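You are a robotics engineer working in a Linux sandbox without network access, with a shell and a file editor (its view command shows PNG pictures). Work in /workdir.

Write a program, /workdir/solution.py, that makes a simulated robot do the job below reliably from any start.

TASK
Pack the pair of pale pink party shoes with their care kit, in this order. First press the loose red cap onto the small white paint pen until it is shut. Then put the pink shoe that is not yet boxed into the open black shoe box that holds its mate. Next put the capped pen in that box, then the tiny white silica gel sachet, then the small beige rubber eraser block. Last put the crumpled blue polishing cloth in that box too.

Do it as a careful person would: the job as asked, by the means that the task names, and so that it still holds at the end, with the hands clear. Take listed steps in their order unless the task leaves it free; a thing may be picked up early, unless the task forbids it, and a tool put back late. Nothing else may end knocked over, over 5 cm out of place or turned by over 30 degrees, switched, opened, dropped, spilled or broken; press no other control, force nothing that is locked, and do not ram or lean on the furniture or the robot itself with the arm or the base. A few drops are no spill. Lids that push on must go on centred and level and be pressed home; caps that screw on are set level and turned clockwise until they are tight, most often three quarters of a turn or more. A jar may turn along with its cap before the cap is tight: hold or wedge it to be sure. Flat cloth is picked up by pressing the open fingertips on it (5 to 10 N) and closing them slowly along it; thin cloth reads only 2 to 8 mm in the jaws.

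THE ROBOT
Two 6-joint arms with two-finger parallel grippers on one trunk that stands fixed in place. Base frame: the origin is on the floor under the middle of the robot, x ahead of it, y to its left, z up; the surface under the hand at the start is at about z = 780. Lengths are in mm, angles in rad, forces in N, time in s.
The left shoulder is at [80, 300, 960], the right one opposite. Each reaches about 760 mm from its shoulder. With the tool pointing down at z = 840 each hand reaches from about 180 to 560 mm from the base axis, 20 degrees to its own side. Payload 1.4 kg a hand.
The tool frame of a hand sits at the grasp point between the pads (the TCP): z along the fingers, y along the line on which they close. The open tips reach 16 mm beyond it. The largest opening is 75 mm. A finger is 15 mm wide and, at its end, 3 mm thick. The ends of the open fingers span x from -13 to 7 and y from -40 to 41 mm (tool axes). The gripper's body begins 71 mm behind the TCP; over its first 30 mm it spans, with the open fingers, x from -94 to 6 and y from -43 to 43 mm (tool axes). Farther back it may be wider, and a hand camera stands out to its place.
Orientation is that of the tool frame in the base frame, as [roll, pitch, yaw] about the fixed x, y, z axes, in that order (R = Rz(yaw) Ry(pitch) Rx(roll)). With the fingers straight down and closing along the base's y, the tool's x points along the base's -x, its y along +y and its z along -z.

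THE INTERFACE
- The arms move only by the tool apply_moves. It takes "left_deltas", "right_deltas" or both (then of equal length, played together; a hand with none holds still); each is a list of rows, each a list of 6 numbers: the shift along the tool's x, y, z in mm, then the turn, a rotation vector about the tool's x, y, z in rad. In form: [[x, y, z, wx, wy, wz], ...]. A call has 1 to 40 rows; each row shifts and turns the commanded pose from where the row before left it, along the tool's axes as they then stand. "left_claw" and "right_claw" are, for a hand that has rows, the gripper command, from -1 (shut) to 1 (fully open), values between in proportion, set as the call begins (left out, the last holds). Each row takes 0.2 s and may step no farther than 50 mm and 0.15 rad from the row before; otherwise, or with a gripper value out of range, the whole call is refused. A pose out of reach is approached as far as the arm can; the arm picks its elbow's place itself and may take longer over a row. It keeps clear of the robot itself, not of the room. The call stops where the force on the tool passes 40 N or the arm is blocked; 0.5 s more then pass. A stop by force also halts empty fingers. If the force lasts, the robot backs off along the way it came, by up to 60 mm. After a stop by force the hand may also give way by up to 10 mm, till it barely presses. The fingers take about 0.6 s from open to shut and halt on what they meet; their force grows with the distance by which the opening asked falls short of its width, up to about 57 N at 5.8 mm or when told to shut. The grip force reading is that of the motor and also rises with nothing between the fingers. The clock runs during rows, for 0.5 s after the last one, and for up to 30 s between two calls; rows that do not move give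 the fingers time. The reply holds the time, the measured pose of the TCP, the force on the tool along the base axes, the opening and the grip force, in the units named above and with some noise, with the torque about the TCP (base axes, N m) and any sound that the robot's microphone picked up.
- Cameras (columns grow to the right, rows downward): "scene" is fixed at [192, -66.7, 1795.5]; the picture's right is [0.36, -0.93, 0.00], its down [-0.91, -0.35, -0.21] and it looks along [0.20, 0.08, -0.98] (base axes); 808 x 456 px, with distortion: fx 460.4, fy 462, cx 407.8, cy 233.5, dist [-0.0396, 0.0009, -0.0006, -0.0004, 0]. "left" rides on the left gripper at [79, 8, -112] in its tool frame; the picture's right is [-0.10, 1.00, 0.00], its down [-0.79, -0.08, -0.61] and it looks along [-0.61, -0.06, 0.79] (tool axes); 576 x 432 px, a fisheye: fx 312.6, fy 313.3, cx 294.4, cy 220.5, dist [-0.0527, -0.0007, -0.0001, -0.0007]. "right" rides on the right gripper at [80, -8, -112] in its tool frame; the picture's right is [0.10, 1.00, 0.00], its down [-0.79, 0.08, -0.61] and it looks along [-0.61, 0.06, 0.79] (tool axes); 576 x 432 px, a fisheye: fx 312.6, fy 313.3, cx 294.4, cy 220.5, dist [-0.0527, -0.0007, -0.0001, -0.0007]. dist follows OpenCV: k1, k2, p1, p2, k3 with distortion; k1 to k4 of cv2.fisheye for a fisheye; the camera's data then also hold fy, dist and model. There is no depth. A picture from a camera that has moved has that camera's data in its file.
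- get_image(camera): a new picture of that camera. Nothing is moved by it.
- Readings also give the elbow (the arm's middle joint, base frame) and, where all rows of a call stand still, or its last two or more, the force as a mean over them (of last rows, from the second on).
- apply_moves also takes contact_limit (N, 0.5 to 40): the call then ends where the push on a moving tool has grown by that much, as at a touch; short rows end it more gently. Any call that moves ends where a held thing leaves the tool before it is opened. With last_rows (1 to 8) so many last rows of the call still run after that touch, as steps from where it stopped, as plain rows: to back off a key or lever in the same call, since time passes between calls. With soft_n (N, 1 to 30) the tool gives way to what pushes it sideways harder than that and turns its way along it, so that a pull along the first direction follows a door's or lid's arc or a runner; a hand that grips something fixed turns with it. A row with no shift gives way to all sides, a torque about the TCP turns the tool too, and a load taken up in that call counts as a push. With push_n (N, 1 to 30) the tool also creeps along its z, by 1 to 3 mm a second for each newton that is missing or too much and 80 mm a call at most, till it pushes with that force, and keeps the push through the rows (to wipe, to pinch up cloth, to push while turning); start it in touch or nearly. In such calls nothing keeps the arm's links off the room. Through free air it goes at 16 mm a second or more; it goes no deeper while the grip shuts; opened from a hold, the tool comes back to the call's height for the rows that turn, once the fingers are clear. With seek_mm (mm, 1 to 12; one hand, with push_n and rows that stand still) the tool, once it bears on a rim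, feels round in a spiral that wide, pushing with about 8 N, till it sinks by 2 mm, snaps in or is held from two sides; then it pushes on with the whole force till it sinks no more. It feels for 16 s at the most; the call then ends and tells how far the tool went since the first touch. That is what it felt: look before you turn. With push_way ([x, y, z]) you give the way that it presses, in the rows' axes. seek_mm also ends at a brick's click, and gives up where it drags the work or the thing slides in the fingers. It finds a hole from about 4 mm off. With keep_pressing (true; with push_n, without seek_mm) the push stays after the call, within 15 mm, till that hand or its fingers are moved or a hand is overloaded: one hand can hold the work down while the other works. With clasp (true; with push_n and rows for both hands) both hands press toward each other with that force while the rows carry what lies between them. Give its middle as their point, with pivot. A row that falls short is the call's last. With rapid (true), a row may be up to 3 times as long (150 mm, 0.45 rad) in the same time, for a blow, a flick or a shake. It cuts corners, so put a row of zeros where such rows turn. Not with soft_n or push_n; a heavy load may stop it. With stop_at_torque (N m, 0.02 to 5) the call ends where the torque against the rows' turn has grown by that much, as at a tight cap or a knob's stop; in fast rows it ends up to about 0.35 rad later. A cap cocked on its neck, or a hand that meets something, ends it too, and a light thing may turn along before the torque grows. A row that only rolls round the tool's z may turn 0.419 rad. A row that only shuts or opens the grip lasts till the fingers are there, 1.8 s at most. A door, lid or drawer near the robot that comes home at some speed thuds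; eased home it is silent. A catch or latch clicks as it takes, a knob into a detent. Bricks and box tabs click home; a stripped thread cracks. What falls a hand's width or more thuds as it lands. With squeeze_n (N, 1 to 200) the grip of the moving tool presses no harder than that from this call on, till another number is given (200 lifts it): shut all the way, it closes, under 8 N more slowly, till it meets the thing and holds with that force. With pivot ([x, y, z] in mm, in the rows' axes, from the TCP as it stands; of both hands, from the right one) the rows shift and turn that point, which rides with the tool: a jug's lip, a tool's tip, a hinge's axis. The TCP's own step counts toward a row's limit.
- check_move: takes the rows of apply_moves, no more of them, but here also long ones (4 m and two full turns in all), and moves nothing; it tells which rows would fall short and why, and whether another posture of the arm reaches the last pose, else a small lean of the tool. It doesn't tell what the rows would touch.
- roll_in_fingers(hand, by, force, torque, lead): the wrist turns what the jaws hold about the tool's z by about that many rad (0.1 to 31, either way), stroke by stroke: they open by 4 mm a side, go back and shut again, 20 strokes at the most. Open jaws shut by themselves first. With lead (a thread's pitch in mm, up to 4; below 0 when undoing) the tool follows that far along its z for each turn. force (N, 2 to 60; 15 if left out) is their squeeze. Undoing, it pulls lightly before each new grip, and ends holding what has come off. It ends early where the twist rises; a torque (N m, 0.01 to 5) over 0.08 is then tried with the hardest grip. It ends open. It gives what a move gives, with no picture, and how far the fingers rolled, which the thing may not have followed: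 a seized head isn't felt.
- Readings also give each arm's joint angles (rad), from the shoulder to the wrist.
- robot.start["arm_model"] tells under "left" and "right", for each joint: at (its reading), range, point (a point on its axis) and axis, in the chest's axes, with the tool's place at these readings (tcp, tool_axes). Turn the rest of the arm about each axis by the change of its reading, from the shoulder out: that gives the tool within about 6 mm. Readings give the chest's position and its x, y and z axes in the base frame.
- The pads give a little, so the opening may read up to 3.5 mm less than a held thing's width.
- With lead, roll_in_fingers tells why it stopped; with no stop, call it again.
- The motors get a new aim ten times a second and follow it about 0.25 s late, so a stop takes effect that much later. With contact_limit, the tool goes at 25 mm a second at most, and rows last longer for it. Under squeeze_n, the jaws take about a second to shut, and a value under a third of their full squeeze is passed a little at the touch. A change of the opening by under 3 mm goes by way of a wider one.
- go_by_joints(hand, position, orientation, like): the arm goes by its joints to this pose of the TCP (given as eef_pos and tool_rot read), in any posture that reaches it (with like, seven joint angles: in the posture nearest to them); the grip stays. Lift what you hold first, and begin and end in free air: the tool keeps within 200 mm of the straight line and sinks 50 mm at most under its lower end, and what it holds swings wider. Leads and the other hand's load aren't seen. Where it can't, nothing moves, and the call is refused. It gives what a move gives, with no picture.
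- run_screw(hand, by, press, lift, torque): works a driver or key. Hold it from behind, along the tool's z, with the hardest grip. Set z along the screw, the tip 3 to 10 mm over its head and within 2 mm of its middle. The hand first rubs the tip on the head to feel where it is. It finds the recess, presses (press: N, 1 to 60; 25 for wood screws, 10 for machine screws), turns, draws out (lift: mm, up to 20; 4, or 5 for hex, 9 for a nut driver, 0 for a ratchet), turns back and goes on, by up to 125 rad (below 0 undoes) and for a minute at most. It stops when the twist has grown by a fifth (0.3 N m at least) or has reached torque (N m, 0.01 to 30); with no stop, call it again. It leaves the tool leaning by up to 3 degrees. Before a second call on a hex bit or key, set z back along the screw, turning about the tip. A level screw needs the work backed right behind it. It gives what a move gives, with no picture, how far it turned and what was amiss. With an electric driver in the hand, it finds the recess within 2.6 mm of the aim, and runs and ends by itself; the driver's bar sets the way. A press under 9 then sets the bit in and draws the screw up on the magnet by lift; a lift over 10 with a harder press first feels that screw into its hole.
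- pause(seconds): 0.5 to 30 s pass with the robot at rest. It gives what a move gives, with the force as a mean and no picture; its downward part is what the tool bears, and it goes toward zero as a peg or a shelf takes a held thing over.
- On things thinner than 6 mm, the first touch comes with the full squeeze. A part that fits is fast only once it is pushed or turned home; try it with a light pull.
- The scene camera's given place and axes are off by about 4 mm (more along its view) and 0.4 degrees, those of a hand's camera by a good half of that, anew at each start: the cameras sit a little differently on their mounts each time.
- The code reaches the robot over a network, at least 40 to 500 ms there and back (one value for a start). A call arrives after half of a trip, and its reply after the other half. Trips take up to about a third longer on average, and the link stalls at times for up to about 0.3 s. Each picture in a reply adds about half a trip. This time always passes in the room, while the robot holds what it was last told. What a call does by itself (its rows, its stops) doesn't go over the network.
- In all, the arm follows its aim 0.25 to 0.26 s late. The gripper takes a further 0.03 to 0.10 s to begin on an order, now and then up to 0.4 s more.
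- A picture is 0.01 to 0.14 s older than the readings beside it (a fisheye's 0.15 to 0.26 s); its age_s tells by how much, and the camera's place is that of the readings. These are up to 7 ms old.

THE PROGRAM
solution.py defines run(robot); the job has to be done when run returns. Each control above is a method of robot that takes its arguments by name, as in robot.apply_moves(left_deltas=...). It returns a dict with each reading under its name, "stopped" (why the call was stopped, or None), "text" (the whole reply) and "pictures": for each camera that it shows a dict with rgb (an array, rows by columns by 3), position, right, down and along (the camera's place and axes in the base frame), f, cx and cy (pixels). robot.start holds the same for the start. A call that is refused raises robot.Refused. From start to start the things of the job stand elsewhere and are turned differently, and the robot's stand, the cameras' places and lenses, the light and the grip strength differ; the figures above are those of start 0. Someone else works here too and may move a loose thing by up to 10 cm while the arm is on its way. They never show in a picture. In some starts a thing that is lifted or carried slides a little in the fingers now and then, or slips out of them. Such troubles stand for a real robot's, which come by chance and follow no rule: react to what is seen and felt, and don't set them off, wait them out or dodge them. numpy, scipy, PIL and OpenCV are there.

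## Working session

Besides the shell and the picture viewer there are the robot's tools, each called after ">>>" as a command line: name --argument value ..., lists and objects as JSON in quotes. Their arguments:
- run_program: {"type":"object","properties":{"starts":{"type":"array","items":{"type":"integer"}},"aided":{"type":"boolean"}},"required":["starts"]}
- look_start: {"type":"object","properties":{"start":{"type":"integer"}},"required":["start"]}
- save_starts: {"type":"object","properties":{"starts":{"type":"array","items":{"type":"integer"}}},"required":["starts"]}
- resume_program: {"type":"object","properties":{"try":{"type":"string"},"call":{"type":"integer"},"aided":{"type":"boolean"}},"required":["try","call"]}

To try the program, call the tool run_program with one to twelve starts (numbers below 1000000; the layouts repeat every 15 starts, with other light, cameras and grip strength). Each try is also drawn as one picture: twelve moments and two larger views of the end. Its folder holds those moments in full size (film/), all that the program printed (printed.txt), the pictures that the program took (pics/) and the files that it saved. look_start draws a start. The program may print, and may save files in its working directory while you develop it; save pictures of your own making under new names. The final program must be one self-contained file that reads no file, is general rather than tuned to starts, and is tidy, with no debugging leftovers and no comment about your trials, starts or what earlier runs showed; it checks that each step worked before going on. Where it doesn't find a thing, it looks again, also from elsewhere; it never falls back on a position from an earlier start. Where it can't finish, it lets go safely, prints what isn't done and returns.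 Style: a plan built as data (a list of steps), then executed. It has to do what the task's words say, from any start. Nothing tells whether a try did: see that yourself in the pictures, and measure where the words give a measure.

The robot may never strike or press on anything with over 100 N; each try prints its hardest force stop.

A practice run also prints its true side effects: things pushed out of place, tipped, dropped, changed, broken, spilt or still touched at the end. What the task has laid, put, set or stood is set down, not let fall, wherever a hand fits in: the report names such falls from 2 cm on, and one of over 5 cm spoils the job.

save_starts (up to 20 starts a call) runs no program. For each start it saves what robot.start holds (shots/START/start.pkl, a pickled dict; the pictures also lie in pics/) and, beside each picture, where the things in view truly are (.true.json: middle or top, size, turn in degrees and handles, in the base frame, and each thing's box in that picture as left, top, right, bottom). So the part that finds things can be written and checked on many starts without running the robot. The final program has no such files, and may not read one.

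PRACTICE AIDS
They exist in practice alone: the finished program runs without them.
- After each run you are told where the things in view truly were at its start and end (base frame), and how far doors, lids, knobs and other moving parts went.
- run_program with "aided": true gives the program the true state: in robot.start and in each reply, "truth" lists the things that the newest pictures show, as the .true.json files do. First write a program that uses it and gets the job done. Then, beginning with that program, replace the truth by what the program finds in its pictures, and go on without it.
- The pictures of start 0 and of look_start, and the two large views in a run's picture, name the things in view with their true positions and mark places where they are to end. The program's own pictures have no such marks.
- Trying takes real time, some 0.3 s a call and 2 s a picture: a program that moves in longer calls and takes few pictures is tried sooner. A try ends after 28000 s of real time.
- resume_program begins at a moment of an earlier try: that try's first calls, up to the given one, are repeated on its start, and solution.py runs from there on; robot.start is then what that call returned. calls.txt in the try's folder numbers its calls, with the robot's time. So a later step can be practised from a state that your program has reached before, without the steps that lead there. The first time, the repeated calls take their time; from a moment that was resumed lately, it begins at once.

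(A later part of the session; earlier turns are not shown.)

```bash
cd /workdir; ls; wc -l src/*.py; cat src/h_job.py
```

```text
__pycache__
boxes.py
build.sh
dbg.py
dev.py
devtail.py
exp1.py
exp2.py
geo.py
kin.py
lg.sh
lib.py
mk.sh
mock.py
mont.py
mx.sh
off.py
pics
runs
sh.py
shots
sm.py
solution.py
src
src_v1
src_v2
src_v3
src_v4
start0
t1.py
t10.py
t11.py
t12.py
t13.py
t14.py
t15.py
t16.py
t17.py
t18.py
t19.py
t2.py
t20.py
t21.py
t22.py
t23.py
t24.py
t3.py
t4.py
t5.py
t6.py
t7.py
t8.py
t9.py
t_scene.py
tg.py
tg2.py
view
vis.py
  134 src/a_head.py
  326 src/b_view.py
  104 src/c_edges.py
   89 src/d_arm.py
  197 src/e_hand.py
  185 src/f_plan.py
  154 src/g_cap.py
  375 src/h_job.py
 1564 total


# ---------------------------------------------------------------- the job

class Job:
    """What is known of the table, and what the hands can do on it."""

    TABLE_MIDDLE = np.array([500.0, 0.0])

    def __init__(self, robot):
        self.robot = robot
        readings = dict(robot.start)
        self.left, self.right = self.hands = Hand(robot, "left", readings), Hand(robot, "right", readings)
        self.loose = {OPEN_PEN, CAP, LOOSE_SHOE, GEL_SACHET, RUBBER, BLUE_CLOTH}
        self.places = {}  # of the loose things, as last seen
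        self.box, self.scene, self.first_scene = None, None, None
        self.shoes = []  # in the box, as poses in its frame
        self.laid = []  # all else that a hand would meet in the box: (frame in the box's, solid)
        self.tried = []  # (thing, turn) of the grips so far
        self.let_go = set()  # things that left the fingers over the box

    # ---- looking

    def park(self, hand):
        """Take the hand out of the way and out of the scene camera's view."""
        rest = Frame(np.array([280, 400 * hand.sign, 1010.0]), pointing_down(0.4 * hand.sign))
        if np.linalg.norm(hand.goal.position - rest.position) > 30:
            hand.travel(rest, hand.load.thing.carry if hand.load else Hand.CRUISE)

    def in_box(self, points, margin=0.0):
        return (abs(self.box.from_base(points)[..., :2]) < BOX_INNER + margin).all(-1)

    def changed(self, points):
        """Where the table no longer looks as it did at first; a fallen thing can only lie there, or hidden."""
        return self.scene.sample(self.scene.changed_from(self.first_scene), points) > 0.5

    def search(self, view, thing):
        """Where a loose thing lies, in a picture."""
        reach = 800 if thing is BLUE_CLOTH else 620

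        def allowed(points):
            radii = [np.linalg.norm((points - hand.shoulder)[..., :2], axis=-1) for hand in self.hands]
            near = np.minimum(*radii) < reach
            if thing is FALLEN_CAP:
                near &= np.linalg.norm(points - Capping.MEETINGS[CAP], axis=-1) < 380
                return near & (self.changed(points) | self.in_box(points, 40))
            if thing in self.let_go:
                near &= self.changed(points) & ~self.in_box(view.cast(points, BOX_RIM), 6)
            return near & ~self.in_box(points, 10)

        return thing.shape.search(view, self.TABLE_MIDDLE, 440, allowed)

    def boxed_shoes(self):
        yaws = self.box.yaw + np.radians([end + turn_ for end in (0, 180) for turn_ in range(-16, 17, 8)])
        lanes = (self.box.to_base([0, side * 38, 0])[:2] for side in (1, -1))
        found = [BOXED_SHOE.search(self.scene, lane, 20, yaws=yaws) for lane in lanes]
        found = sorted((pose for pose in found if pose), key=lambda pose: -pose.score)
        if len(found) == 2 and found[0].distance(found[1]) < 45:
            found.pop()
        return [Pose(*self.box.from_base(pose.frame.position)[:2], pose.yaw - self.box.yaw) for pose in found]

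    def survey(self):
        """Park the hands and see with the scene camera where everything is."""
        for hand in self.hands:
            self.park(hand)
            if hand.load:
                hand.check_load()
        self.scene = View(self.robot.get_image(camera="scene")["pictures"]["scene"])
        box = BOX.search(self.scene, self.TABLE_MIDDLE, 300)
        if box is None:
            raise Trouble("the shoe box is not seen")
        self.box, self.first_scene = box, self.first_scene or self.scene
        if self.let_go <= {LOOSE_SHOE}:  # later the shoes are partly covered
            shoes = self.boxed_shoes()
            if len(shoes) == 2 or not self.let_go:
                self.shoes = shoes
            if len(shoes) == 2 and self.let_go:
                self.loose.discard(LOOSE_SHOE)
        held = [hand.load.thing.name for hand in self.hands if hand.load]
        self.places = {thing: self.search(self.scene, thing) for thing in self.loose if thing.name not in held}

    def lookout(self, hand, height=955, ahead=-55, aside=165):
        """A frame beside the box from which the hand sees its rim and the table."""
        return hand.overhead(Frame(self.box.to_base([ahead, aside * hand.sign, 0]), DOWN), height)

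    def sight_box(self, hand):
        """Calibrate the hand on the box's rim."""
        height = hand.load.thing.carry if hand.load else 955
        for ahead, aside in ((-55, 165), (-100, 110)):
            frame = self.lookout(hand, height, ahead, aside)
            hand.travel(frame, height)
            if hand.calibrate(self.box):
                return
        raise Trouble(f"the {hand.side} hand does not see the box where it was")

    def locate(self, thing):
        """Where a loose thing lies. What the scene camera misses, the hands look for."""
        for hand, (ahead, aside) in product(self.hands, ((-55, 165), (-130, 260), (40, 260))):
            if self.places.get(thing) is None and not hand.load:
                hand.travel(self.lookout(hand, 1000, ahead, aside), opening=75)
                hand.calibrate(self.box)
                self.places[thing] = self.search(hand.look(), thing)
        if self.places.get(thing) is None:
            raise Unseen(f"the {thing.name} is not found")
        return self.places[thing]

    def terrain(self, without="", box_shut=False):
        boxed = [(Frame(at_height(pose.xy, BOX_FLOOR + 3 - TABLE), yawed(pose.yaw)), SHOE_SOLID) for pose in self.shoes]
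        solids = [(self.box.frame @ frame, solid) for frame, solid in boxed + self.laid]
        solids += [(pose.frame, thing.solid) for thing, pose in self.places.items() if pose and thing.name != without]
        return Terrain(self.scene, self.box, solids + [(self.box.frame, RIM)] * box_shut)

    # ---- handling

    def pick(self, thing, *hands):
        """Pick the thing up with one of these hands, by preference the first, and return that hand."""
        pose = self.locate(thing)
        terrain = self.terrain(thing.name, box_shut=not self.in_box(pose.frame.position))
        hand, grip = terrain.choose_grip(hands, thing, pose, self.tried)
        self.tried.append((thing, grip.turn))
        for other in self.hands:
            if other is not hand and not other.load:
                self.park(other)
        if not hand.calibrated:
            self.sight_box(hand)
        self.seize(hand, thing, grip, self.close_in(hand, thing, grip, pose))
        self.places[thing] = None
        return hand

    @staticmethod
    def close_in(hand, thing, grip, pose):
        """Bring the open hand over the thing, and return the pose that its own camera sees from there."""
        for height in thing.looks:
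            grasp = thing.grasp(pose, grip)
            back = grip.back * unit(at_height(grasp.rotation[:, 0], 0))
            hover = hand.overhead(grasp.shifted(back), grasp.position[2] + height)
            if height == thing.looks[0]:
                hand.travel(hover, opening=75)
            hand.place(hover)
            pose = thing.shape.confirm(hand.look(), pose)
            if pose is None:
                raise Unseen(f"the {thing.name} is not where it was seen")
        if grip.back:
            hand.move(hand.overhead(thing.grasp(pose, grip), hover.position[2]))
        return pose

    @staticmethod
    def seize(hand, thing, grip, pose):
        """Lower the fingers round the thing, shut them, gently at first, and lift it a little."""
        grasp = thing.grasp(pose, grip)
        hand.place(grasp.shifted(12 * UP if thing.flat else 0), 0.8, opening=grip.opening)
        if thing.flat:
            hand.touch_down(grasp.shifted(3 * UP))
        if hand.frame.position[2] > grasp.position[2] + (20 if thing.flat else 9):
            raise Trouble(f"the fingers met something above the {thing.name}")
        held = hand.frame.inverse @ pose.frame
        hand.set_fingers(0, 8, squeeze_n=20)
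        hand.set_fingers(0, 2, squeeze_n=200)
        if not grip.width[0] <= hand.width <= grip.width[1]:
            raise Trouble(f"the fingers did not shut on the {thing.name}, but at {hand.width} mm")
        hand.load = Load(thing, grip, held.shifted([0, -held.to_base(thing.spot)[1], 0]), grasp)
        hand.move(hand.overhead(grasp, grasp.position[2] + 35), step=10)
        hand.check_load()

    def unload(self, hand):
        """Note that the hand's load leaves the fingers, and whether it does so over the box."""
        if self.in_box(hand.frame.position, 20 if hand.frame.position[2] > BOX_RIM else 0):
            self.let_go.add(hand.load.thing)
        hand.load = None

    def release(self, hand):
        """Open the fingers just enough, and draw them straight up."""
        wider = 35 if hand.load.thing is BLUE_CLOTH else 10
        self.unload(hand)
        hand.set_fingers(hand.width + wider, 5)
        hand.move(hand.overhead(hand.goal, hand.frame.position[2] + 45), step=8)

    def put_down(self, hand, grasp=None):
        """Set the load down on the table: where it was taken, if no other frame of the hand is given."""
        grasp = grasp or hand.load.taken_at
        hand.travel(grasp.shifted(20 * UP), hand.load.thing.carry)
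        hand.move(grasp.shifted(-3 * UP), step=5)
        self.release(hand)

    def lay_out(self, hand, taker):
        """Lay the load down in the open, turned so as to suit the taker."""
        thing = hand.load.thing
        pose = self.terrain(thing.name).choose_lay(hand, taker)
        self.put_down(hand, pose.frame @ hand.load.frame.inverse)
        self.places[thing] = pose

    def recover(self):
        """After trouble: free the fingers, rise, and make sure of the commanded frames."""
        for hand in self.hands:
            if hand.load and not hand.holds():
                self.unload(hand)
            if not hand.load:
                hand.set_fingers(hand.width + 12)
        for hand in reversed(self.hands):
            hand.move(hand.overhead(hand.goal, hand.load.thing.carry if hand.load else Hand.CRUISE), step=15)
            self.park(hand)
            if hand.adrift:
                hand.anchor()

    def give_up(self):
        """Set down what the hands hold, and take them away."""
        with contextlib.suppress(Trouble):
            self.recover()
        for hand in reversed(self.hands):
            with contextlib.suppress(Trouble):
                if hand.holds():
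                    self.put_down(hand)
                self.park(hand)

    # ---- the steps

    @staticmethod
    def tell_ends(hand):
        """Turn the frame of the held fallen cap so that its x points to its mouth, where one end is in sight."""
        load = hand.load
        ahead = load.frame.rotation[0, 0]
        if abs(ahead) > 0.5:
            cap = hand.frame @ load.frame
            is_mouth = hollowness(hand.look(), cap.to_base([16 * np.sign(ahead), 0, 6.9]), cap.rotation[:, 0]) > 0.15
            if is_mouth != (ahead > 0):
                load.frame = load.frame @ Frame(np.zeros(3), yawed(np.pi))

    def take_lying(self, thing, taker, *helpers):
        """Take the open pen or the fallen cap with its open end toward the camera, laying it out anew if need be."""
        for _ in range(4):
            hand = self.pick(thing, taker, *helpers)
            if thing is FALLEN_CAP:
                self.tell_ends(hand)
            if hand is taker and not hand.load.grip.spare and hand.load.frame.rotation[0, 0] > 0:
                return
            self.lay_out(hand, taker)
            helpers = ()
        raise Trouble(f"the {thing.name} could not be taken the right way round")

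    def take_cap(self):
        """Take the cap with the right hand, whether it still stands or has fallen over."""
        forms = sorted(self.loose & {CAP, FALLEN_CAP}, key=lambda cap: (not self.places.get(cap), cap is not CAP))
        self.loose.add(FALLEN_CAP)
        for cap in forms:
            with contextlib.suppress(Unseen):
                return self.pick(cap, self.right) if cap is CAP else self.take_lying(cap, self.right, self.left)
        raise Trouble("the cap is not where it was seen")

    def cap_pen(self, thing):
        if not self.right.load:
            if self.left.load:
                self.lay_out(self.left, self.left)
                self.survey()
            self.take_cap()
            self.right.travel(Frame(np.array([330, -75, 1000.0]), pointing_down(0.9, 25)))
            self.right.check_load()
        if not self.left.load:
            self.take_lying(OPEN_PEN, self.left)
        if not Capping(self.left, self.right).join():
            raise Trouble("the cap did not go on")
        self.loose = self.loose - {OPEN_PEN, CAP, FALLEN_CAP} | {thing}
        self.let_go.clear()
        self.park(self.right)
        self.put_down(self.left)

    def is_capped(self, thing):
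        return thing in self.loose

    def take(self, thing):
        """The hand that holds the thing, having picked it up if need be."""
        for hand in self.hands:
            if hand.load and hand.load.thing is thing:
                return hand
            if hand.load:
                self.put_down(hand)
                self.survey()
        pose = self.locate(thing)
        return self.pick(thing, *sorted(self.hands, key=lambda hand: np.linalg.norm(pose.xy - hand.shoulder[:2])))

    def pack_shoe(self, thing):
        if len(self.shoes) != 1:
            raise Trouble("the shoe in the box is not seen")
        hand, mate = self.take(thing), self.shoes[0]
        side, facing = -np.sign(mate.y), 1 if hand.load.grip.turn == 0 else -1
        alongside = facing * np.cos(mate.yaw) > 0
        lane = (mate.y + side * (38 + BOX_INNER[1])) / 2 - side * (6 if alongside else 4)
        resting = Pose(4, lane, np.pi if facing < 0 else 0)
        goal = (self.box.frame @ Frame(at_height(resting.xy, BOX_FLOOR - TABLE), yawed(resting.yaw))
                @ hand.load.frame.inverse)
        self.sight_box(hand)
        # The wide front of the shoe passes the rim turned toward the middle of the box.
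        for degrees in (5, 9, 1) if alongside else (3, 7, -1):
            inward = goal.turned(-side * facing * np.radians(degrees) * UP, goal.position)
            hand.travel(hand.overhead(inward, thing.carry), thing.carry)
            hand.calibrate(self.box)
            hand.place(inward.shifted(105 * UP))
            if hand.sink(((inward, 80), (inward, 60), (inward, 40), (goal, 20), (goal, 0)), 28):
                hand.check_load()
                self.shoes.append(resting)
                return self.release(hand)
        raise Trouble("the shoe caught on its way into the box")

    def is_shoe_boxed(self, thing):
        return self.is_boxed(thing) and len(self.shoes) == 2

    def pack(self, thing):
        hand = self.take(thing)
        self.sight_box(hand)
        for leeway in (12, 16, 22):
            goal = self.terrain().choose_spot(hand, self.box)
            hand.travel(hand.overhead(goal, thing.carry), thing.carry)
            hand.calibrate(self.box)
            hand.place(hand.overhead(goal, max(BOX_RIM + 45, goal.position[2] + 20)))
            hand.place(goal.shifted(18 * UP), 0.7)
            hand.check_load()
            hand.touch_down(goal)
            # Whether the thing stays or the hand was held up, the place is taken.
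            self.laid.append((self.box.frame.inverse @ hand.frame @ hand.load.frame, thing.solid))
            if hand.frame.position[2] < goal.position[2] + leeway:
                return self.release(hand)
        raise Trouble(f"the {thing.name} met something high in the box")

    def is_boxed(self, thing):
        """Whether the thing was let go over the box and is nowhere on the table."""
        if self.places.get(thing) is not None:
            self.let_go.discard(thing)
        return thing in self.let_go


@dataclass(frozen=True)
class Step:
    words: str
    action: object
    check: object
    thing: Thing


PLAN = [
    Step("press the cap onto the pen", Job.cap_pen, Job.is_capped, SHUT_PEN),
    Step("put the shoe into the box", Job.pack_shoe, Job.is_shoe_boxed, LOOSE_SHOE),
    Step("put the pen into the box", Job.pack, Job.is_boxed, SHUT_PEN),
    Step("put the sachet into the box", Job.pack, Job.is_boxed, GEL_SACHET),
    Step("put the eraser into the box", Job.pack, Job.is_boxed, RUBBER),
    Step("put the cloth into the box", Job.pack, Job.is_boxed, BLUE_CLOTH),
]
TRIES = 6


def carry_out(job, step):
    """Try a step until the survey after it shows it done."""
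    troubled = job.box is None
    for _ in range(2 * TRIES):
        try:
            if troubled:
                job.recover()
            else:
                step.action(job, step.thing)
            job.survey()
            troubled = False
            if step.check(job, step.thing):
                return True
        except Trouble as trouble:
            print(f"{step.words}: {trouble}")
            troubled = True
    return False


def run(robot):
    job = Job(robot)
    for number, step in enumerate(PLAN):
        if not carry_out(job, step):
            job.give_up()
            print("Not done:", "; ".join(step.words for step in PLAN[number:]))
            return
        print("Done:", step.words)
```

```bash
cd /workdir; cat src/e_hand.py; cat exp2.py; cat mx.sh mk.sh
```

```text
def drive(paths, **options):
    """Play paths of equal length together, given for each hand as frames of its readings."""
    hands = list(paths)
    for first in range(0, len(paths[hands[0]]), 40):
        rows = {f"{hand.side}_deltas": hand.rows(paths[hand][first:first + 40]) for hand in hands}
        try:
            reply = hands[0].robot.apply_moves(**rows, **options)
        except hands[0].robot.Refused as refusal:
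            raise Trouble(f"a move was refused: {refusal}")
        hands[0].readings.update(reply)
        for hand in hands:
            hand.aim = paths[hand][first:first + 40][-1]
        if reply["stopped"]:
            for hand in hands:
                hand.aim, hand.adrift = hand.reading, True
            raise Trouble(f"a move was stopped: {reply['stopped']}")
    return reply


@dataclass
class Load:
    """What a hand holds: the thing's frame in the tool frame, and the grasp that took it."""
    thing: "Thing"
    grip: "Grip"
    frame: Frame
    taken_at: Frame


class Hand:
    """An arm with its gripper and camera. Its frames are true ones, but for reading and aim."""

    CRUISE = 945.0  # the grasp point's height for travel, over the box and the heels in it
    SHAKE = np.array([0.014, 0.016, 0.016, 0.02, 0.02, 0.02])  # beyond the joints' friction
    FIRST_DOUBT = np.array([8, 8, 6, 0.05, 0.05, 0.05])  # about its error, before a calibration and after
    LATER_DOUBT = np.array([4, 4, 3, 0.02, 0.02, 0.02])

    def __init__(self, robot, side, readings):
        self.robot, self.side, self.chain = robot, side, Chain(robot.start, side)
        self.readings = readings  # the latest, shared by both hands
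        self.sign = 1 if side == "left" else -1
        self.shoulder = self.chain.points[0]
        self.error, self.calibrated = np.zeros(6), False  # shift, then turn about the wrist's axes
        self.load = None
        self.aim, self.adrift = self.reading, False

    @property
    def reading(self):
        return Frame(np.array(self.readings[f"{self.side}_eef_pos"], float),
                     Rotation.from_euler("xyz", self.readings[f"{self.side}_tool_rot"]).as_matrix())

    @property
    def angles(self):
        return np.array(self.readings[f"{self.side}_joint angles"])[Chain.JOINTS]

    @property
    def width(self):
        return self.readings[f"{self.side}_gripper_width"]

    def offset(self, frame, error):
        along = frame.rotation[:, 2]
        level = unit(np.cross(UP, frame.position - 185 * along - self.shoulder))
        swing = error[3:] @ [level, unit(np.cross(level, along)), along]
        return frame.turned(swing, frame.position).shifted(error[:3])

    def as_read(self, frame):
        return self.offset(frame, -self.error)

    @property
    def frame(self):
        return self.offset(self.reading, self.error)

    @property
    def goal(self):
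        return self.offset(self.aim, self.error)

    def reaches(self, frame, margin=0.08):
        return self.chain.reaches(self.as_read(frame), margin)

    def rows(self, frames):
        steps = [last.inverse @ frame for last, frame in zip([self.aim] + frames, frames)]
        return [np.r_[step.position, turn_vector(step.rotation)].tolist() for step in steps]

    def follow(self, frames, opening=None, **options):
        if opening is not None:
            options[f"{self.side}_claw"] = float(np.clip(opening / 37.5 - 1, -1, 1))
        frames = [self.aim] + [self.as_read(frame) for frame in frames]
        drive({self: [row for pair in zip(frames, frames[1:]) for row in straight(*pair, 49)]}, **options)

    def move(self, goal, step=30, **options):
        self.follow(straight(self.goal, goal, step) + [goal], **options)

    def overhead(self, frame, height):
        """The frame raised to a height; drawn in and leaned as far as the arm's reach asks."""
        raised = frame.shifted(max(height - frame.position[2], 0) * UP)
        inward = unit(at_height(self.shoulder - frame.position, 0))
        for excess in range(0, 130, 8):
            leaned = raised.turned(np.cross(UP, inward) * max(excess - 16, 0) / 150, raised.position)
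            if self.reaches(leaned.shifted(excess * inward), 0.04):
                return leaned.shifted(excess * inward)
        raise Trouble(f"the {self.side} hand cannot get above its goal")

    def route(self, goal, height=CRUISE):
        """The way up, across by the joints and down."""
        first, last = self.overhead(self.goal, height), self.overhead(goal, height)
        start, end = (self.chain.solve(self.as_read(frame)) for frame in (first, last))
        frames = straight(self.goal, first)
        count = int((abs(end - start) / [0.07, 0.08, 0.1, 0.1, 0.1, 0.1]).max()) + 1
        for part in np.arange(1, count) / count:
            frame = self.offset(self.chain.frame(start + part * (end - start)), self.error)
            frames += straight(frames[-1], frame.shifted(max(height - frame.position[2], 0) * UP), 45)
        return frames + straight(frames[-1], last, 45) + straight(last, goal)

    def shaken(self, frame, size):
        """The frame with the joints turned by a share of their shake."""
        angles = self.chain.solve(self.as_read(frame))
        return frame if angles is None else self.offset(self.chain.frame(angles + size * self.SHAKE), self.error)

    def settling(self, frame, size=1.0, fade=0.75):
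        """A fading shake, which frees the joints of their friction and leaves them at the frame."""
        count = int(np.log(0.14) / np.log(fade)) + 1
        return [self.shaken(frame, size * (-fade) ** index) for index in range(count)] + [frame]

    def travel(self, goal, height=CRUISE, **options):
        self.follow(self.route(goal, height) + [goal], **options)

    def place(self, goal, size=1.0, fade=0.75, **options):
        """Go straight to a frame and settle there."""
        self.follow(straight(self.goal, goal, 20) + self.settling(goal, size, fade), **options)

    def sink(self, stages, leeway):
        """Go down by stages (frame, height over it). False where the hand is held up higher than the leeway."""
        for frame, height in stages:
            self.move(frame.shifted(height * UP), step=7)
            if self.frame.position[2] > frame.position[2] + max(height + 6, leeway):
                return False
        return True

    def touch_down(self, goal):
        """Lower the hand to a frame, and on till it sinks no more."""
        self.move(goal.shifted(-3 * UP), step=5)
        for _ in range(4):
            before = self.frame.position[2]
            self.move(self.goal.shifted(-6 * UP), step=4)
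            if before - self.frame.position[2] < 2.5:
                break

    def set_fingers(self, opening, rows=4, **options):
        self.follow([self.goal] * rows, opening, **options)

    def anchor(self):
        """Make sure of the commanded frame, which a stop leaves unknown."""
        orientation = Rotation.from_matrix(self.aim.rotation).as_euler("xyz")
        with contextlib.suppress(self.robot.Refused):
            reply = self.robot.go_by_joints(hand=self.side, position=self.aim.position.tolist(),
                                            orientation=orientation.tolist(),
                                            like=list(self.readings[f"{self.side}_joint angles"]))
            self.readings.update(reply)
            self.adrift = bool(reply["stopped"])
            if self.adrift:
                self.aim = self.reading

    def holds(self):
        """Whether the fingers still have their load."""
        return self.load is not None and self.width > 0.7

    def check_load(self):
        if not self.holds():
            raise Trouble(f"the {self.load.thing.name} has left the fingers")

    def look(self):
        picture = self.robot.get_image(camera=self.side)["pictures"][self.side]
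        hidden = [self.reading.to_base(part) for part in hand_parts(self.width)]
        return View(picture, hidden).carried(self.reading, self.frame)

    def calibrate(self, box):
        """Learn the hand's error from the box's rim. False where too little of that is seen in its place."""
        view, frame, reading, error = self.look(), self.frame, self.reading, self.error
        doubt = self.LATER_DOUBT if self.calibrated else self.FIRST_DOUBT
        view.grey  # worked out once, for all the carried copies

        def seen_with(error):
            return view.carried(frame, self.offset(reading, error))

        for reach in (30, 20, 10, 6, 6):
            points, pixels, normals = find_rim(seen_with(error), box, reach)
            if len(points) < 25:
                return False
            fit = least_squares(lambda error: np.r_[((seen_with(error).pixels(points) - pixels) * normals).sum(1),
                                                    2 * (error - self.error) / doubt],
                                error, loss="cauchy", f_scale=max(reach / 6, 1.5), x_scale=doubt)
            error = fit.x
        if (abs(fit.fun[:-6]) < 1.5).sum() < 25 or (abs(error - self.error) > 3 * doubt).any():
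            return False
        self.error, self.calibrated = error, True
        return True
_last = {}
def _keep(s, r):
    _S['t'] = r.get('t', _S['t'])
    for t in r.get('truth', []):
        c = t.get('centre', t.get('top'))
        if t['name'] == 'right party shoe': _last['shoe'] = np.array(c)
        if t['name'] == 'shoe box' and abs(c[1]) < 150: _last['box'] = np.array(c)
        if t['name'] == 'ankle strap' and abs(c[1] - _BY + 10) < 60 and c[2] > 800: _last['strap'] = np.array(t['corners'] + [c])
_Proxy.note = _keep
_BY = 0
MODES = []
def EXPERIMENT(self):
    thing = LOOSE_SHOE
    hand, mate = self.take(thing), self.shoes[0]
    side, facing = -np.sign(mate.y), 1 if hand.load.grip.turn == 0 else -1
    alongside = facing * np.cos(mate.yaw) > 0
    self.sight_box(hand)
    for n, (LANE, mode) in enumerate(MODES):
        lane = (mate.y + side * (38 + BOX_INNER[1])) / 2 - side * (6 if alongside else 4) + LANE
        resting = Pose(4, lane, (np.pi if facing < 0 else 0))
        shoe = self.box.frame @ Frame(at_height(resting.xy, BOX_FLOOR - TABLE), yawed(resting.yaw))
        goal = shoe @ hand.load.frame.inverse
        inward = goal.turned(-side * facing * np.radians(5 if alongside else 3) * UP, goal.position)
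        def at(h, d=0, pitch=0, out=0, f=inward):
            return f.turned(-np.radians(pitch) * shoe.rotation[:, 1], f.position).shifted(h * UP + d * shoe.rotation[:, 0] + out * side * self.box.frame.rotation[:, 1])
        way = WAYS[mode]
        first = at(*way[0][1:])
        if n == 0:
            hand.travel(hand.overhead(first, thing.carry), thing.carry)
            hand.calibrate(self.box)
        else:
            hand.follow(straight(hand.goal, at(115), 15) + [at(130)])
        hand.place(first)
        log('TRIAL', LANE, mode, 'real %d' % (_time.time() - _T0), 'free', _last['strap'][-1] - _last['shoe'], 'box', _last.get('box'))
        for step, *where in way[1:]:
            hand.move(at(*where, f=goal if where[0] <= 20 else inward), step=step)
            s = _last['strap']
            log('   TRIAL at', where, 'shoe', _last['shoe'], 'strap', s[-1] - _last['shoe'], 'lowest', s[s[:, 2].argmin()], 'lag', hand.reading.position - hand.aim.position)
        if _last['strap'][:, 2].min() < 783: break
    log('TRIAL end', 'box', _last.get('box'))
WAYS = dict(slow=[(0, 105), (7, 66), (1, 30), (3, 0)],
            drag=[(0, 125, 80, 22, 6), (7, 88, 80, 22, 6), (6, 42, 8, 22, 0), (2, 20, 0, 5), (5, 0)])
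#!/bin/bash
# mx.sh expfile "extra line"
cd /workdir; ./build.sh; cat lib.py devtail.py $1 > solution.py; echo "$2" >> solution.py; python3 -m py_compile solution.py
#!/bin/bash
cd /workdir; ./build.sh; cat lib.py devtail.py > solution.py; [ -n "$1" ] && echo "$1" >> solution.py; python3 -m py_compile solution.py
```

```bash
cd /workdir; cat src/a_head.py src/f_plan.py; cat devtail.py; cat lg.sh
```

```text
"""Cap the paint pen, then pack the loose shoe and its care kit into the open shoe box.

Lengths are in mm, angles in rad unless a name says degrees, all in the base frame.
The scene camera tells roughly where a thing is. Each hand then closes in on it with its own
camera, since the fingers lie some millimetres and degrees from where they are read.
"""
import contextlib
import copy
import heapq
from dataclasses import dataclass, replace
from functools import cache, cached_property
from itertools import product

import cv2
import numpy as np
from scipy.optimize import least_squares, minimize
from scipy.spatial.transform import Rotation

TABLE = 780.0
BOX_FLOOR, BOX_RIM = 783.0, 864.0
BOX_INNER = np.array([139.5, 83.0])  # half length, half width
BOX_WALL = 4.0
TIP = 16.0  # how far the fingertips reach beyond the grasp point
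CAMERA = np.array([80.0, 0.0, -112.0])  # about where a hand's camera rides, in the tool frame
UP = np.array([0.0, 0.0, 1.0])
DOWN = np.diag([-1.0, 1.0, -1.0])  # fingers down, camera toward the robot


class Trouble(Exception):
    """A step did not work out; it may be tried again."""


class Unseen(Trouble):
    """A thing is not to be seen where it was looked for."""


# ---------------------------------------------------------------- geometry

def unit(v):
    return np.asarray(v, float) / np.linalg.norm(v)


def ramp(x, low, high):
    return np.clip((x - low) / (high - low), 0, 1)


def wrap(angle):
    return (angle + np.pi) % (2 * np.pi) - np.pi


def turn(vector):
    """The matrix of a rotation vector."""
    return cv2.Rodrigues(np.asarray(vector, float))[0]


def turn_vector(matrix):
    return Rotation.from_matrix(matrix).as_rotvec()


def yawed(angle):
    return turn([0, 0, angle])


def pointing_down(yaw, lean_degrees=0.0, bank_degrees=0.0):
    """A tool orientation whose fingers lean away from its camera and bank about its x."""
    return yawed(yaw) @ turn([0, -np.radians(lean_degrees), 0]) @ turn([np.radians(bank_degrees), 0, 0]) @ DOWN


def at_height(point, z):
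    return np.array([point[0], point[1], z], float)


def block(xs, ys, zs):
    return np.array(list(product(xs, ys, zs)), float)


@dataclass(frozen=True)
class Frame:
    """A place with an orientation."""
    position: np.ndarray
    rotation: np.ndarray

    def __matmul__(self, other):
        return Frame(self.to_base(other.position), self.rotation @ other.rotation)

    @property
    def inverse(self):
        return Frame(-self.position @ self.rotation, self.rotation.T)

    def to_base(self, points):
        return np.asarray(points, float) @ self.rotation.T + self.position

    def shifted(self, by):
        return Frame(self.position + by, self.rotation)

    def turned(self, vector, pivot):
        change = turn(vector)
        return Frame(pivot + change @ (self.position - pivot), change @ self.rotation)


def straight(first, last, step=30.0):
    """The frames on a straight way, without the first."""
    shift, swing = last.position - first.position, turn_vector(first.rotation.T @ last.rotation)
    count = int(max(np.linalg.norm(shift) / step, np.linalg.norm(swing) / 0.12)) + 1
    return [Frame(first.position + shift * part, first.rotation @ turn(swing * part))
            for part in np.arange(1, count + 1) / count]


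@dataclass
class Pose:
    """Where a thing lies on the table, and how well it matched the picture."""
    x: float
    y: float
    yaw: float = 0.0
    score: float = 0.0
    rise: float = 0.0  # how far above the table it seems to be to the hand that saw it

    @property
    def xy(self):
        return np.array([self.x, self.y])

    @property
    def frame(self):
        return Frame(at_height(self.xy, TABLE + self.rise), yawed(self.yaw))

    def to_base(self, points):
        return self.frame.to_base(points)

    def from_base(self, points):
        return self.frame.inverse.to_base(points)

    def distance(self, other):
        return float(np.linalg.norm(self.xy - other.xy))



# ---------------------------------------------------------------- the things

@dataclass(frozen=True)
class Grip:
    """One way to take a thing."""
    turn: float  # degrees of the hand's yaw against the thing's
    lean: float  # degrees
    width: tuple  # what the fingers read with the thing between them
    cost: float = 0.0
    back: float = 0.0  # how far the hand stands back to see all of the thing
    play: float = 24.0  # how much wider the fingers open
    ahead: float = 0.0  # how much farther than usual the thing sticks out toward the camera
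    spare: bool = False  # good only for laying the thing down elsewhere

    @property
    def opening(self):
        return min(self.width[1] + self.play, 75)


@dataclass(frozen=True, eq=False)
class Thing:
    name: str
    shape: object
    solid: list  # stations (along, half width, height)
    grips: list
    spot: tuple = (0, 0, 0)  # the point of it that comes between the fingers
    pad: tuple = (0, 0, 10)  # and where, in the tool frame
    flat: bool = True  # the fingertips go down till they touch the table
    looks: tuple = (70, 30)  # heights over the grasp at which the hand looks
    carry: float = Hand.CRUISE
    room: float = 12.0  # the least distance of the grasp point from the box's walls

    def grasp(self, pose, grip):
        rotation = pointing_down(pose.yaw + np.radians(grip.turn), grip.lean)
        position = pose.to_base(self.spot) - rotation @ np.add(self.pad, [grip.ahead, 0, 0])
        tips = (finger_corners(0, 1) @ rotation.T)[:, 2].min()
        return Frame(at_height(position, max(position[2], TABLE + pose.rise - tips)), rotation)


def grips(turns, leans, width, cost=0.0, **fields):
    """Grips at all these turns and leans, wide open or less so; the first lean is the best."""
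    return [Grip(turn_, lean, width, cost + 0.25 * (abs(lean - leans[0]) + 24 - play), play=play, **fields)
            for turn_, lean, play in product(turns, leans, (24, 12))]


LEANS = (14, 6, 22, 30, 38)
SHOE_SOLID = [(-124, 18, 114), (-105, 30, 98), (-85, 32, 82), (-50, 32, 52), (-20, 32, 33),
              (5, 36, 22), (25, 37, 36), (45, 35, 44), (90, 19, 32), (124, 3, 16)]

OPEN_PEN = Thing("pen", PEN, [(-46, 7, 13), (46, 7, 13)],
                 grips([180], (0, 10), (8, 15)) + grips([0, 180], LEANS, (8, 15), 60, spare=True))
CAP = Thing("cap", STANDING_CAP, oblong(14, 14, 32),
            [Grip(turn_, 25, (9, 17), abs(turn_ - 80) / 10) for turn_ in range(-20, 101, 20)],
            spot=(0, 0, 26.5), pad=(-2, 0, 8), flat=False, looks=(70, 26))
FALLEN_CAP = Thing("cap", LYING_CAP, oblong(32, 14, 14),
                   grips([180], (0, 10), (9, 17), ahead=2) + grips([0, 180], LEANS, (9, 17), 20, spare=True)
                   + grips([90, 270], LEANS, (26, 35), 30, spare=True))
LOOSE_SHOE = Thing("shoe", SHOE, SHOE_SOLID,
                   [Grip(0, 10, (46, 69)), Grip(0, 20, (46, 69), 5), Grip(180, 28, (46, 69), back=120)],
                   spot=(-72, 3, 60), pad=(0, 0, 0), flat=False, looks=(105,), carry=985)
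SHUT_PEN = Thing("capped pen", CAPPED_PEN, [(-46, 7, 13), (57, 7, 14)], grips([0, 180], LEANS, (8, 15)),
                 spot=(4, 0, 0))
GEL_SACHET = Thing("sachet", SACHET, oblong(46, 23, 4),
                   grips([0, 180], LEANS, (15, 27)) + grips([90, 270], LEANS, (36, 50), 10), pad=(1, 0, 15))
RUBBER = Thing("eraser", ERASER, oblong(56, 40, 16),
               grips([0, 180], LEANS, (34, 45)) + grips([90, 270], LEANS, (50, 61), 6), pad=(0, 0, 8))
BLUE_CLOTH = Thing("cloth", CLOTH, oblong(40, 40, 20), grips([0, 15, -15, 30], (20, 26, 32, 37, 41, 45), (0.8, 45)),
                   pad=(0, 0, 12), looks=(70,), carry=1030, room=70)


# ---------------------------------------------------------------- the room to move in

class Terrain:
    """A map of the known things' heights, and of where unknown things stand."""

    CELL, CENTRE, REACH = 4, np.array([450.0, 0.0]), 640
    CLUTTER_TOP = 960.0

    def __init__(self, view, box, solids):
        self.plane = grid(self.CENTRE, self.REACH, self.CELL, TABLE)
        outside = (abs(box.from_base(self.plane)[..., :2]) - BOX_INNER).max(-1)
        self.heights = np.select([outside < -1, outside < 8], [BOX_FLOOR + 4, BOX_RIM], TABLE).astype(np.float32)
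        for frame, stations in solids:
            points = frame.to_base(band(stations, 2))
            np.maximum.at(self.heights.ravel(), self.cells(points), points[:, 2])
        self.widened = {margin: cv2.dilate(self.heights, self.disc(margin)).ravel() for margin in (0, 4, 8, 12, 16)}
        self.bare = (view.sample(1 - view.covered, self.plane) > 0.5) & (self.heights == TABLE)
        beyond_rim = (abs(box.from_base(view.cast(self.plane, BOX_RIM))[..., :2]) - BOX_INNER).max(-1)
        covered = ((view.sample(view.covered - view.blue, self.plane) > 0.5)
                   & (np.minimum(outside, beyond_rim) > 14) & (self.plane[..., 0] > box.x - 100))
        self.clutter = cv2.blur(cv2.morphologyEx(covered.astype(np.float32), cv2.MORPH_OPEN, self.disc(28)), (7, 7))

    def disc(self, radius):
        return cv2.getStructuringElement(cv2.MORPH_ELLIPSE, (2 * (radius // self.CELL) + 1,) * 2)

    def steps(self, offsets):
        """Offsets as steps in the flattened map."""
        return np.rint(offsets[..., :2] / self.CELL).astype(int) @ [len(self.plane), 1]

    def cells(self, points):
        return self.steps(points - self.plane[0, 0])

    def hidden_share(self, camera, points):
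        """How much of the points the known things hide from a camera."""
        rays = np.linspace(points, np.broadcast_to(camera, points.shape), 40)[3:]
        return (self.widened[0][self.cells(rays)] > rays[..., 2]).any(0).mean()

    def crowding(self, frame, grip):
        """How badly a hand at this frame would get in among other things, as its fingers open and shut."""
        points = frame.to_base(np.vstack([hand_points(grip.opening), hand_points(grip.width[0])]))
        cells, z = self.cells(points), points[:, 2]
        sunk = {margin: np.maximum(self.widened[margin][cells] - z, 0) for margin in (0, 4, 12)}
        risk = (self.clutter.ravel()[cells] * np.maximum(self.CLUTTER_TOP - z, 0)).mean()
        return 40 * sunk[0].mean() + 2 * sunk[4].max() + 0.4 * sunk[12].max() + 3 * risk

    def grip_cost(self, thing, pose, grip):
        """The less, the farther the hand keeps from everything else and the better it sees the thing."""
        grasp = thing.grasp(pose, grip)
        hidden = self.hidden_share(grasp.to_base(CAMERA) + thing.looks[-1] * UP, pose.to_base(band(thing.solid, 6)))
        return grip.cost + self.crowding(grasp, grip) + 40 * hidden

    def choose_grip(self, hands, thing, pose, tried):
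        """The best hand and grip within reach. The first hand is preferred, and so are grips not yet tried."""
        options = [(self.grip_cost(thing, pose, grip) + 8 * tried.count((thing, grip.turn)) + 50 * rank, hand, grip)
                   for (rank, hand), grip in product(enumerate(hands), thing.grips)]
        for _, hand, grip in sorted(options, key=lambda option: option[0]):
            if all(hand.reaches(thing.grasp(pose, grip).shifted(height * UP)) for height in (0, thing.looks[-1])):
                return hand, grip
        raise Trouble(f"the {thing.name} is out of reach")

    def choose_lay(self, hand, taker):
        """A pose on the bare table for the hand's load, in which the taker can take it by a proper grip."""
        load, options = hand.load, []
        room = cv2.distanceTransform(self.bare.astype(np.uint8), cv2.DIST_L2, 5).ravel() * self.CELL
        spots = self.plane[::5, ::5].reshape(-1, 3)
        radii = np.maximum(*(np.linalg.norm(spots - at_height(h.shoulder, TABLE), axis=1) for h in (hand, taker)))
        for spot, yaw in product(spots[(radii < 540) & (room[self.cells(spots)] > 24)], range(0, 360, 20)):
            pose = Pose(*spot[:2], np.radians(yaw))
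            free = min(room[self.cells(pose.to_base(band(load.thing.solid, 6)))].min(), 60)
            laying = pose.frame @ load.frame.inverse
            cost = self.crowding(laying, load.grip) - 0.5 * free + 0.02 * np.linalg.norm(spot - hand.frame.position)
            options += [(cost + self.grip_cost(load.thing, pose, grip), pose, laying, load.thing.grasp(pose, grip))
                        for grip in load.thing.grips if free > 12 and not grip.spare]
        for _, pose, laying, taking in sorted(options, key=lambda option: option[0]):
            beyond = 12 * unit(at_height(taking.position - taker.shoulder, 0))
            if hand.reaches(laying, 0.2) and taker.reaches(taking.shifted(beyond + 30 * UP), 0.25):
                return pose
        raise Trouble(f"there is no room to lay the {load.thing.name} down")

    def choose_spot(self, hand, box):
        """The tool's frame within reach at which its load comes to rest low in the box, with the least fall."""
        load = hand.load
        half = BOX_INNER - load.thing.room
        spots = box.to_base(block(*(np.linspace(-h, h, int(h / 3) + 1) for h in half), (0,)))
        cells, radii = self.cells(spots), np.linalg.norm((spots - hand.shoulder)[:, :2], axis=1)
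        underside = load.frame.to_base(band(load.thing.solid, 5) * [1, 1, 0])
        points = hand_points(hand.width + 10)
        tips, body = np.vstack([points[points[:, 2] > -20], underside]), points[points[:, 2] <= -20]

        def resting(margin, offsets):
            offsets = offsets[offsets[:, 2] < 125].astype(np.float32)
            return (self.widened[margin][cells[:, None] + self.steps(offsets)] - offsets[:, 2]).max(1)

        heading = np.arctan2(box.y - hand.shoulder[1], box.x - hand.shoulder[0])
        options, queue = [], []
        for yaw, tilt, bank in product(np.radians(range(-105, 106, 15)), (0, -12, 12, 24), (0, -15, 15)):
            rotation = pointing_down(heading + yaw, load.grip.lean + tilt, bank)
            heights = np.maximum(resting(4, tips @ rotation.T), resting(8, body @ rotation.T))
            at_worst = np.maximum(heights, resting(16, body @ rotation.T))
            fall = at_worst - resting(0, underside @ rotation.T)
            costs = heights + 0.8 * fall + 0.3 * np.hypot(tilt, bank) + 1.5 * abs(yaw) + 0.02 * radii
            heapq.heappush(queue, (costs.min(), len(options)))
            options.append((rotation, heights, costs))
        while queue[0][0] < np.inf:
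            index = queue[0][1]
            rotation, heights, costs = options[index]
            best = costs.argmin()
            frame = Frame(at_height(spots[best], heights[best]), rotation)
            if hand.reaches(frame) and hand.reaches(Frame(at_height(spots[best], BOX_RIM + 45), rotation), 0.05):
                return frame
            costs[radii > radii[best] - 8] = np.inf
            heapq.heapreplace(queue, (costs.min(), index))
        raise Trouble(f"the box is out of the {hand.side} hand's reach")


# ======== development logging
np.set_printoptions(precision=1, suppress=True, linewidth=220)
import time as _time; _T0 = _time.time()
_LOG = open('log.txt', 'w', buffering=1); _S = dict(t=0, n=0, truth={}, pic='')
def log(*a): print('%4d %5.1f' % (_S['n'], _S['t']), *a, file=_LOG)
_NAMES = {'paint pen': 'pen', 'pen cap': 'cap', 'right party shoe': 'shoe', 'left party shoe': 'mate', 'silica gel sachet': 'sachet', 'crepe eraser': 'eraser', 'polishing cloth': 'cloth', 'open shoe box': 'box'}
class _Proxy:
    def __init__(s, r): s.r = r; s.start = r.start; s.Refused = r.Refused; s.note(r.start)
    def note(s, r):
        _S['t'] = r.get('t', _S['t'])
        for t in r.get('truth', []):
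            k = _NAMES.get(t['name'])
            if k:
                v = np.array(list(t.get('centre', t.get('top'))) + [t.get('yaw', 0), t.get('tilt', 0)], float); o = _S['truth'].get(k)
                if o is None or abs(v - o).max() > 2.5: _S['truth'][k] = v; log('      T', k, v.astype(int), (np.array(t['corners']).astype(int).tolist(), t.get('top_z')) if k == 'cloth' else '')
    def __getattr__(s, name):
        def call(**a):
            if _time.time() - _T0 > 4300: log('WATCHDOG'); raise RuntimeError('watchdog')
            r = getattr(s.r, name)(**a); _S['n'] += 1; s.note(r)
            ex = [l for l in r['text'].split('\n') if l and not l.strip().startswith(('left', 'right', 'chest', 't:', 'truth', 'stops so'))]
            if r['stopped'] or (ex and name != 'get_image'): log('   !!', name, r['stopped'], str(ex)[:400])
            return r
        return call
def _ang(R): return Rotation.from_matrix(R @ DOWN.T).as_euler('ZYX', degrees=True) * [1, -1, 1]
def _fp(p): return None if p is None else '(%.0f %.0f %.0fd s%.2f)' % (p.x, p.y, np.degrees(p.yaw), p.score)
def _wrap(cls, name, say):
    f = getattr(cls, name)
    def g(*a, **k):
        r = f(*a, **k); log(name, *say(r, *a, **k)); return r
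    setattr(cls, name, g)
def _hs(h): return (h.side[0], h.frame.position, 'lag', h.reading.position - h.aim.position, np.degrees(turn_vector(h.reading.rotation @ h.aim.rotation.T)), 'w', h.width)
_wrap(Hand, 'move', lambda r, h, *a, **k: _hs(h)); _wrap(Hand, 'place', lambda r, h, *a, **k: _hs(h)); _wrap(Hand, 'set_fingers', lambda r, h, *a, **k: _hs(h))
_wrap(Hand, 'sink', lambda r, h, *a: (r,)); _wrap(Hand, 'touch_down', lambda r, h, g: ('above goal %.1f' % (h.frame.position[2] - g.position[2]),)); _wrap(Hand, 'travel', lambda r, h, *a, **k: _hs(h))
_wrap(Hand, 'calibrate', lambda r, h, b: (h.side[0], r, h.frame.position, h.error[:3], np.degrees(h.error[3:])))
_wrap(Shape, 'confirm', lambda r, s, v, p: (_fp(p), '->', _fp(r)))
_wrap(RedCylinder, 'confirm', lambda r, s, v, p: (_fp(r), r and 'rise %.1f' % r.rise)); _wrap(Terrain, 'choose_lay', lambda r, *a: (_fp(r),))
_wrap(Job, 'survey', lambda r, j: (_fp(j.box), [_fp(p) for p in j.shoes], {t.name: _fp(p) for t, p in j.places.items()}))
_wrap(Terrain, 'choose_grip', lambda g, s, h, t, p, *a: (t.name, g[0].side, 'cost %.0f' % s.grip_cost(t, p, g[1]), g[1]))
_wrap(Terrain, 'choose_spot', lambda f, s, h, b: (b.from_base(f.position), _ang(f.rotation)))
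def _mf(c): g, a, s = c.misfit(); return 'gap %.1f aside %.1f swing %.1f' % (g, np.linalg.norm(a), np.degrees(np.linalg.norm(s))), 'shift', c.shift, 'nib', c.nib
_wrap(Capping, 'gauge', lambda r, c, *a: (r, *_mf(c))); _wrap(Capping, 'bear', lambda r, c, *a: (*_mf(c)[:1], 'F', np.linalg.norm([r['left_force'], r['right_force']], axis=1))); _wrap(Capping, 'slide_on', lambda r, c: (r, *_mf(c))); _wrap(Capping, 'press', lambda r, c: (r, *_mf(c)))
_release = Job.release
def _rel(j, h):
    if DEVLOOK: h.look()
    log('release', h.load.thing.name, (h.frame @ h.load.frame).position); _release(j, h)
    if DEVLOOK: h.look()
Job.release = _rel
_print = print
def print(*a, **k):
    _print(*a, **k)
    if 'file' not in k: log('>>', *a)
import pickle
_vinit = View.__init__
def _vi(s, picture, hidden=()): _vinit(s, picture, hidden); s._raw = picture
View.__init__ = _vi
def _named(): return {k: v for k, v in globals().items() if isinstance(v, (Thing, Shape))} | {'FD': Hand.FIRST_DOUBT}
def _save(job):
    ids = {id(v): k for k, v in _named().items()}
    class P(pickle.Pickler):
        def persistent_id(s, o):
            if isinstance(o, _Proxy): return 'robot'
            if isinstance(o, View): return ('view', o._raw)
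            if isinstance(o, (Job, Hand, Chain, Frame, Pose, Load, Grip)): return ('obj', type(o).__name__, id(o), None if id(o) in seen else seen.add(id(o)) or vars(o))
            return ids.get(id(o))
    seen = set(); job.left.readings.pop('pictures', None)
    with open('ck%03d.pkl' % _S['n'], 'wb') as f: P(f).dump(job)
def _load(path, robot):
    objs = {}
    class U(pickle.Unpickler):
        def persistent_load(s, p):
            if p == 'robot': return robot
            if isinstance(p, str): return _named()[p]
            if p[0] == 'view': return View(p[1])
            o = objs.setdefault(p[2], object.__new__(globals()[p[1]]))
            if p[3] is not None: vars(o).update(p[3])
            return o
    job = U(open(path, 'rb')).load(); job.loose = set(job.loose)
    for h in job.hands: vars(h).setdefault('calibrated', vars(h).get('doubt') is not Hand.FIRST_DOUBT)
    return job
for _name in ('survey', 'pick'):
    def _ck(f):
        def g(j, *a): r = f(j, *a); _save(j); return r
        return g
    setattr(Job, _name, _ck(getattr(Job, _name)))
_run = run
DEVLOOK, STEPS, RESUME, EXPERIMENT = False, None, None, None
def run(robot):
    try:
        if STEPS is None and EXPERIMENT is None: return _run(_Proxy(robot))
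        robot = _Proxy(robot)
        if RESUME: _S['n'] = RESUME[1]
        job = _load('/workdir/runs/%s/ck%03d.pkl' % RESUME, robot) if RESUME else Job(robot)
        if EXPERIMENT: EXPERIMENT(job)
        for i in STEPS or []: print('Done:' if carry_out(job, PLAN[i]) else 'FAILED:', PLAN[i].words)
    except Exception:
        import traceback; log(traceback.format_exc()); raise
_hol = hollowness
def hollowness(*a): r = _hol(*a); log('hollowness %.2f' % r); return r
#!/bin/bash
# lg.sh run from to [grep -v pattern]
awk -v a=$2 -v b=$3 '$1+0>=a && $1+0<=b' runs/$1/log.txt | grep -v "${4:-set_fingers}" | sed -e 's/  */ /g' -e 's/\[ /[/g' -e 's/ \]/]/g' -e 's/Grip(turn=/G(/' -e 's/, cost=.*//' | cut -c1-${5:-170}
```

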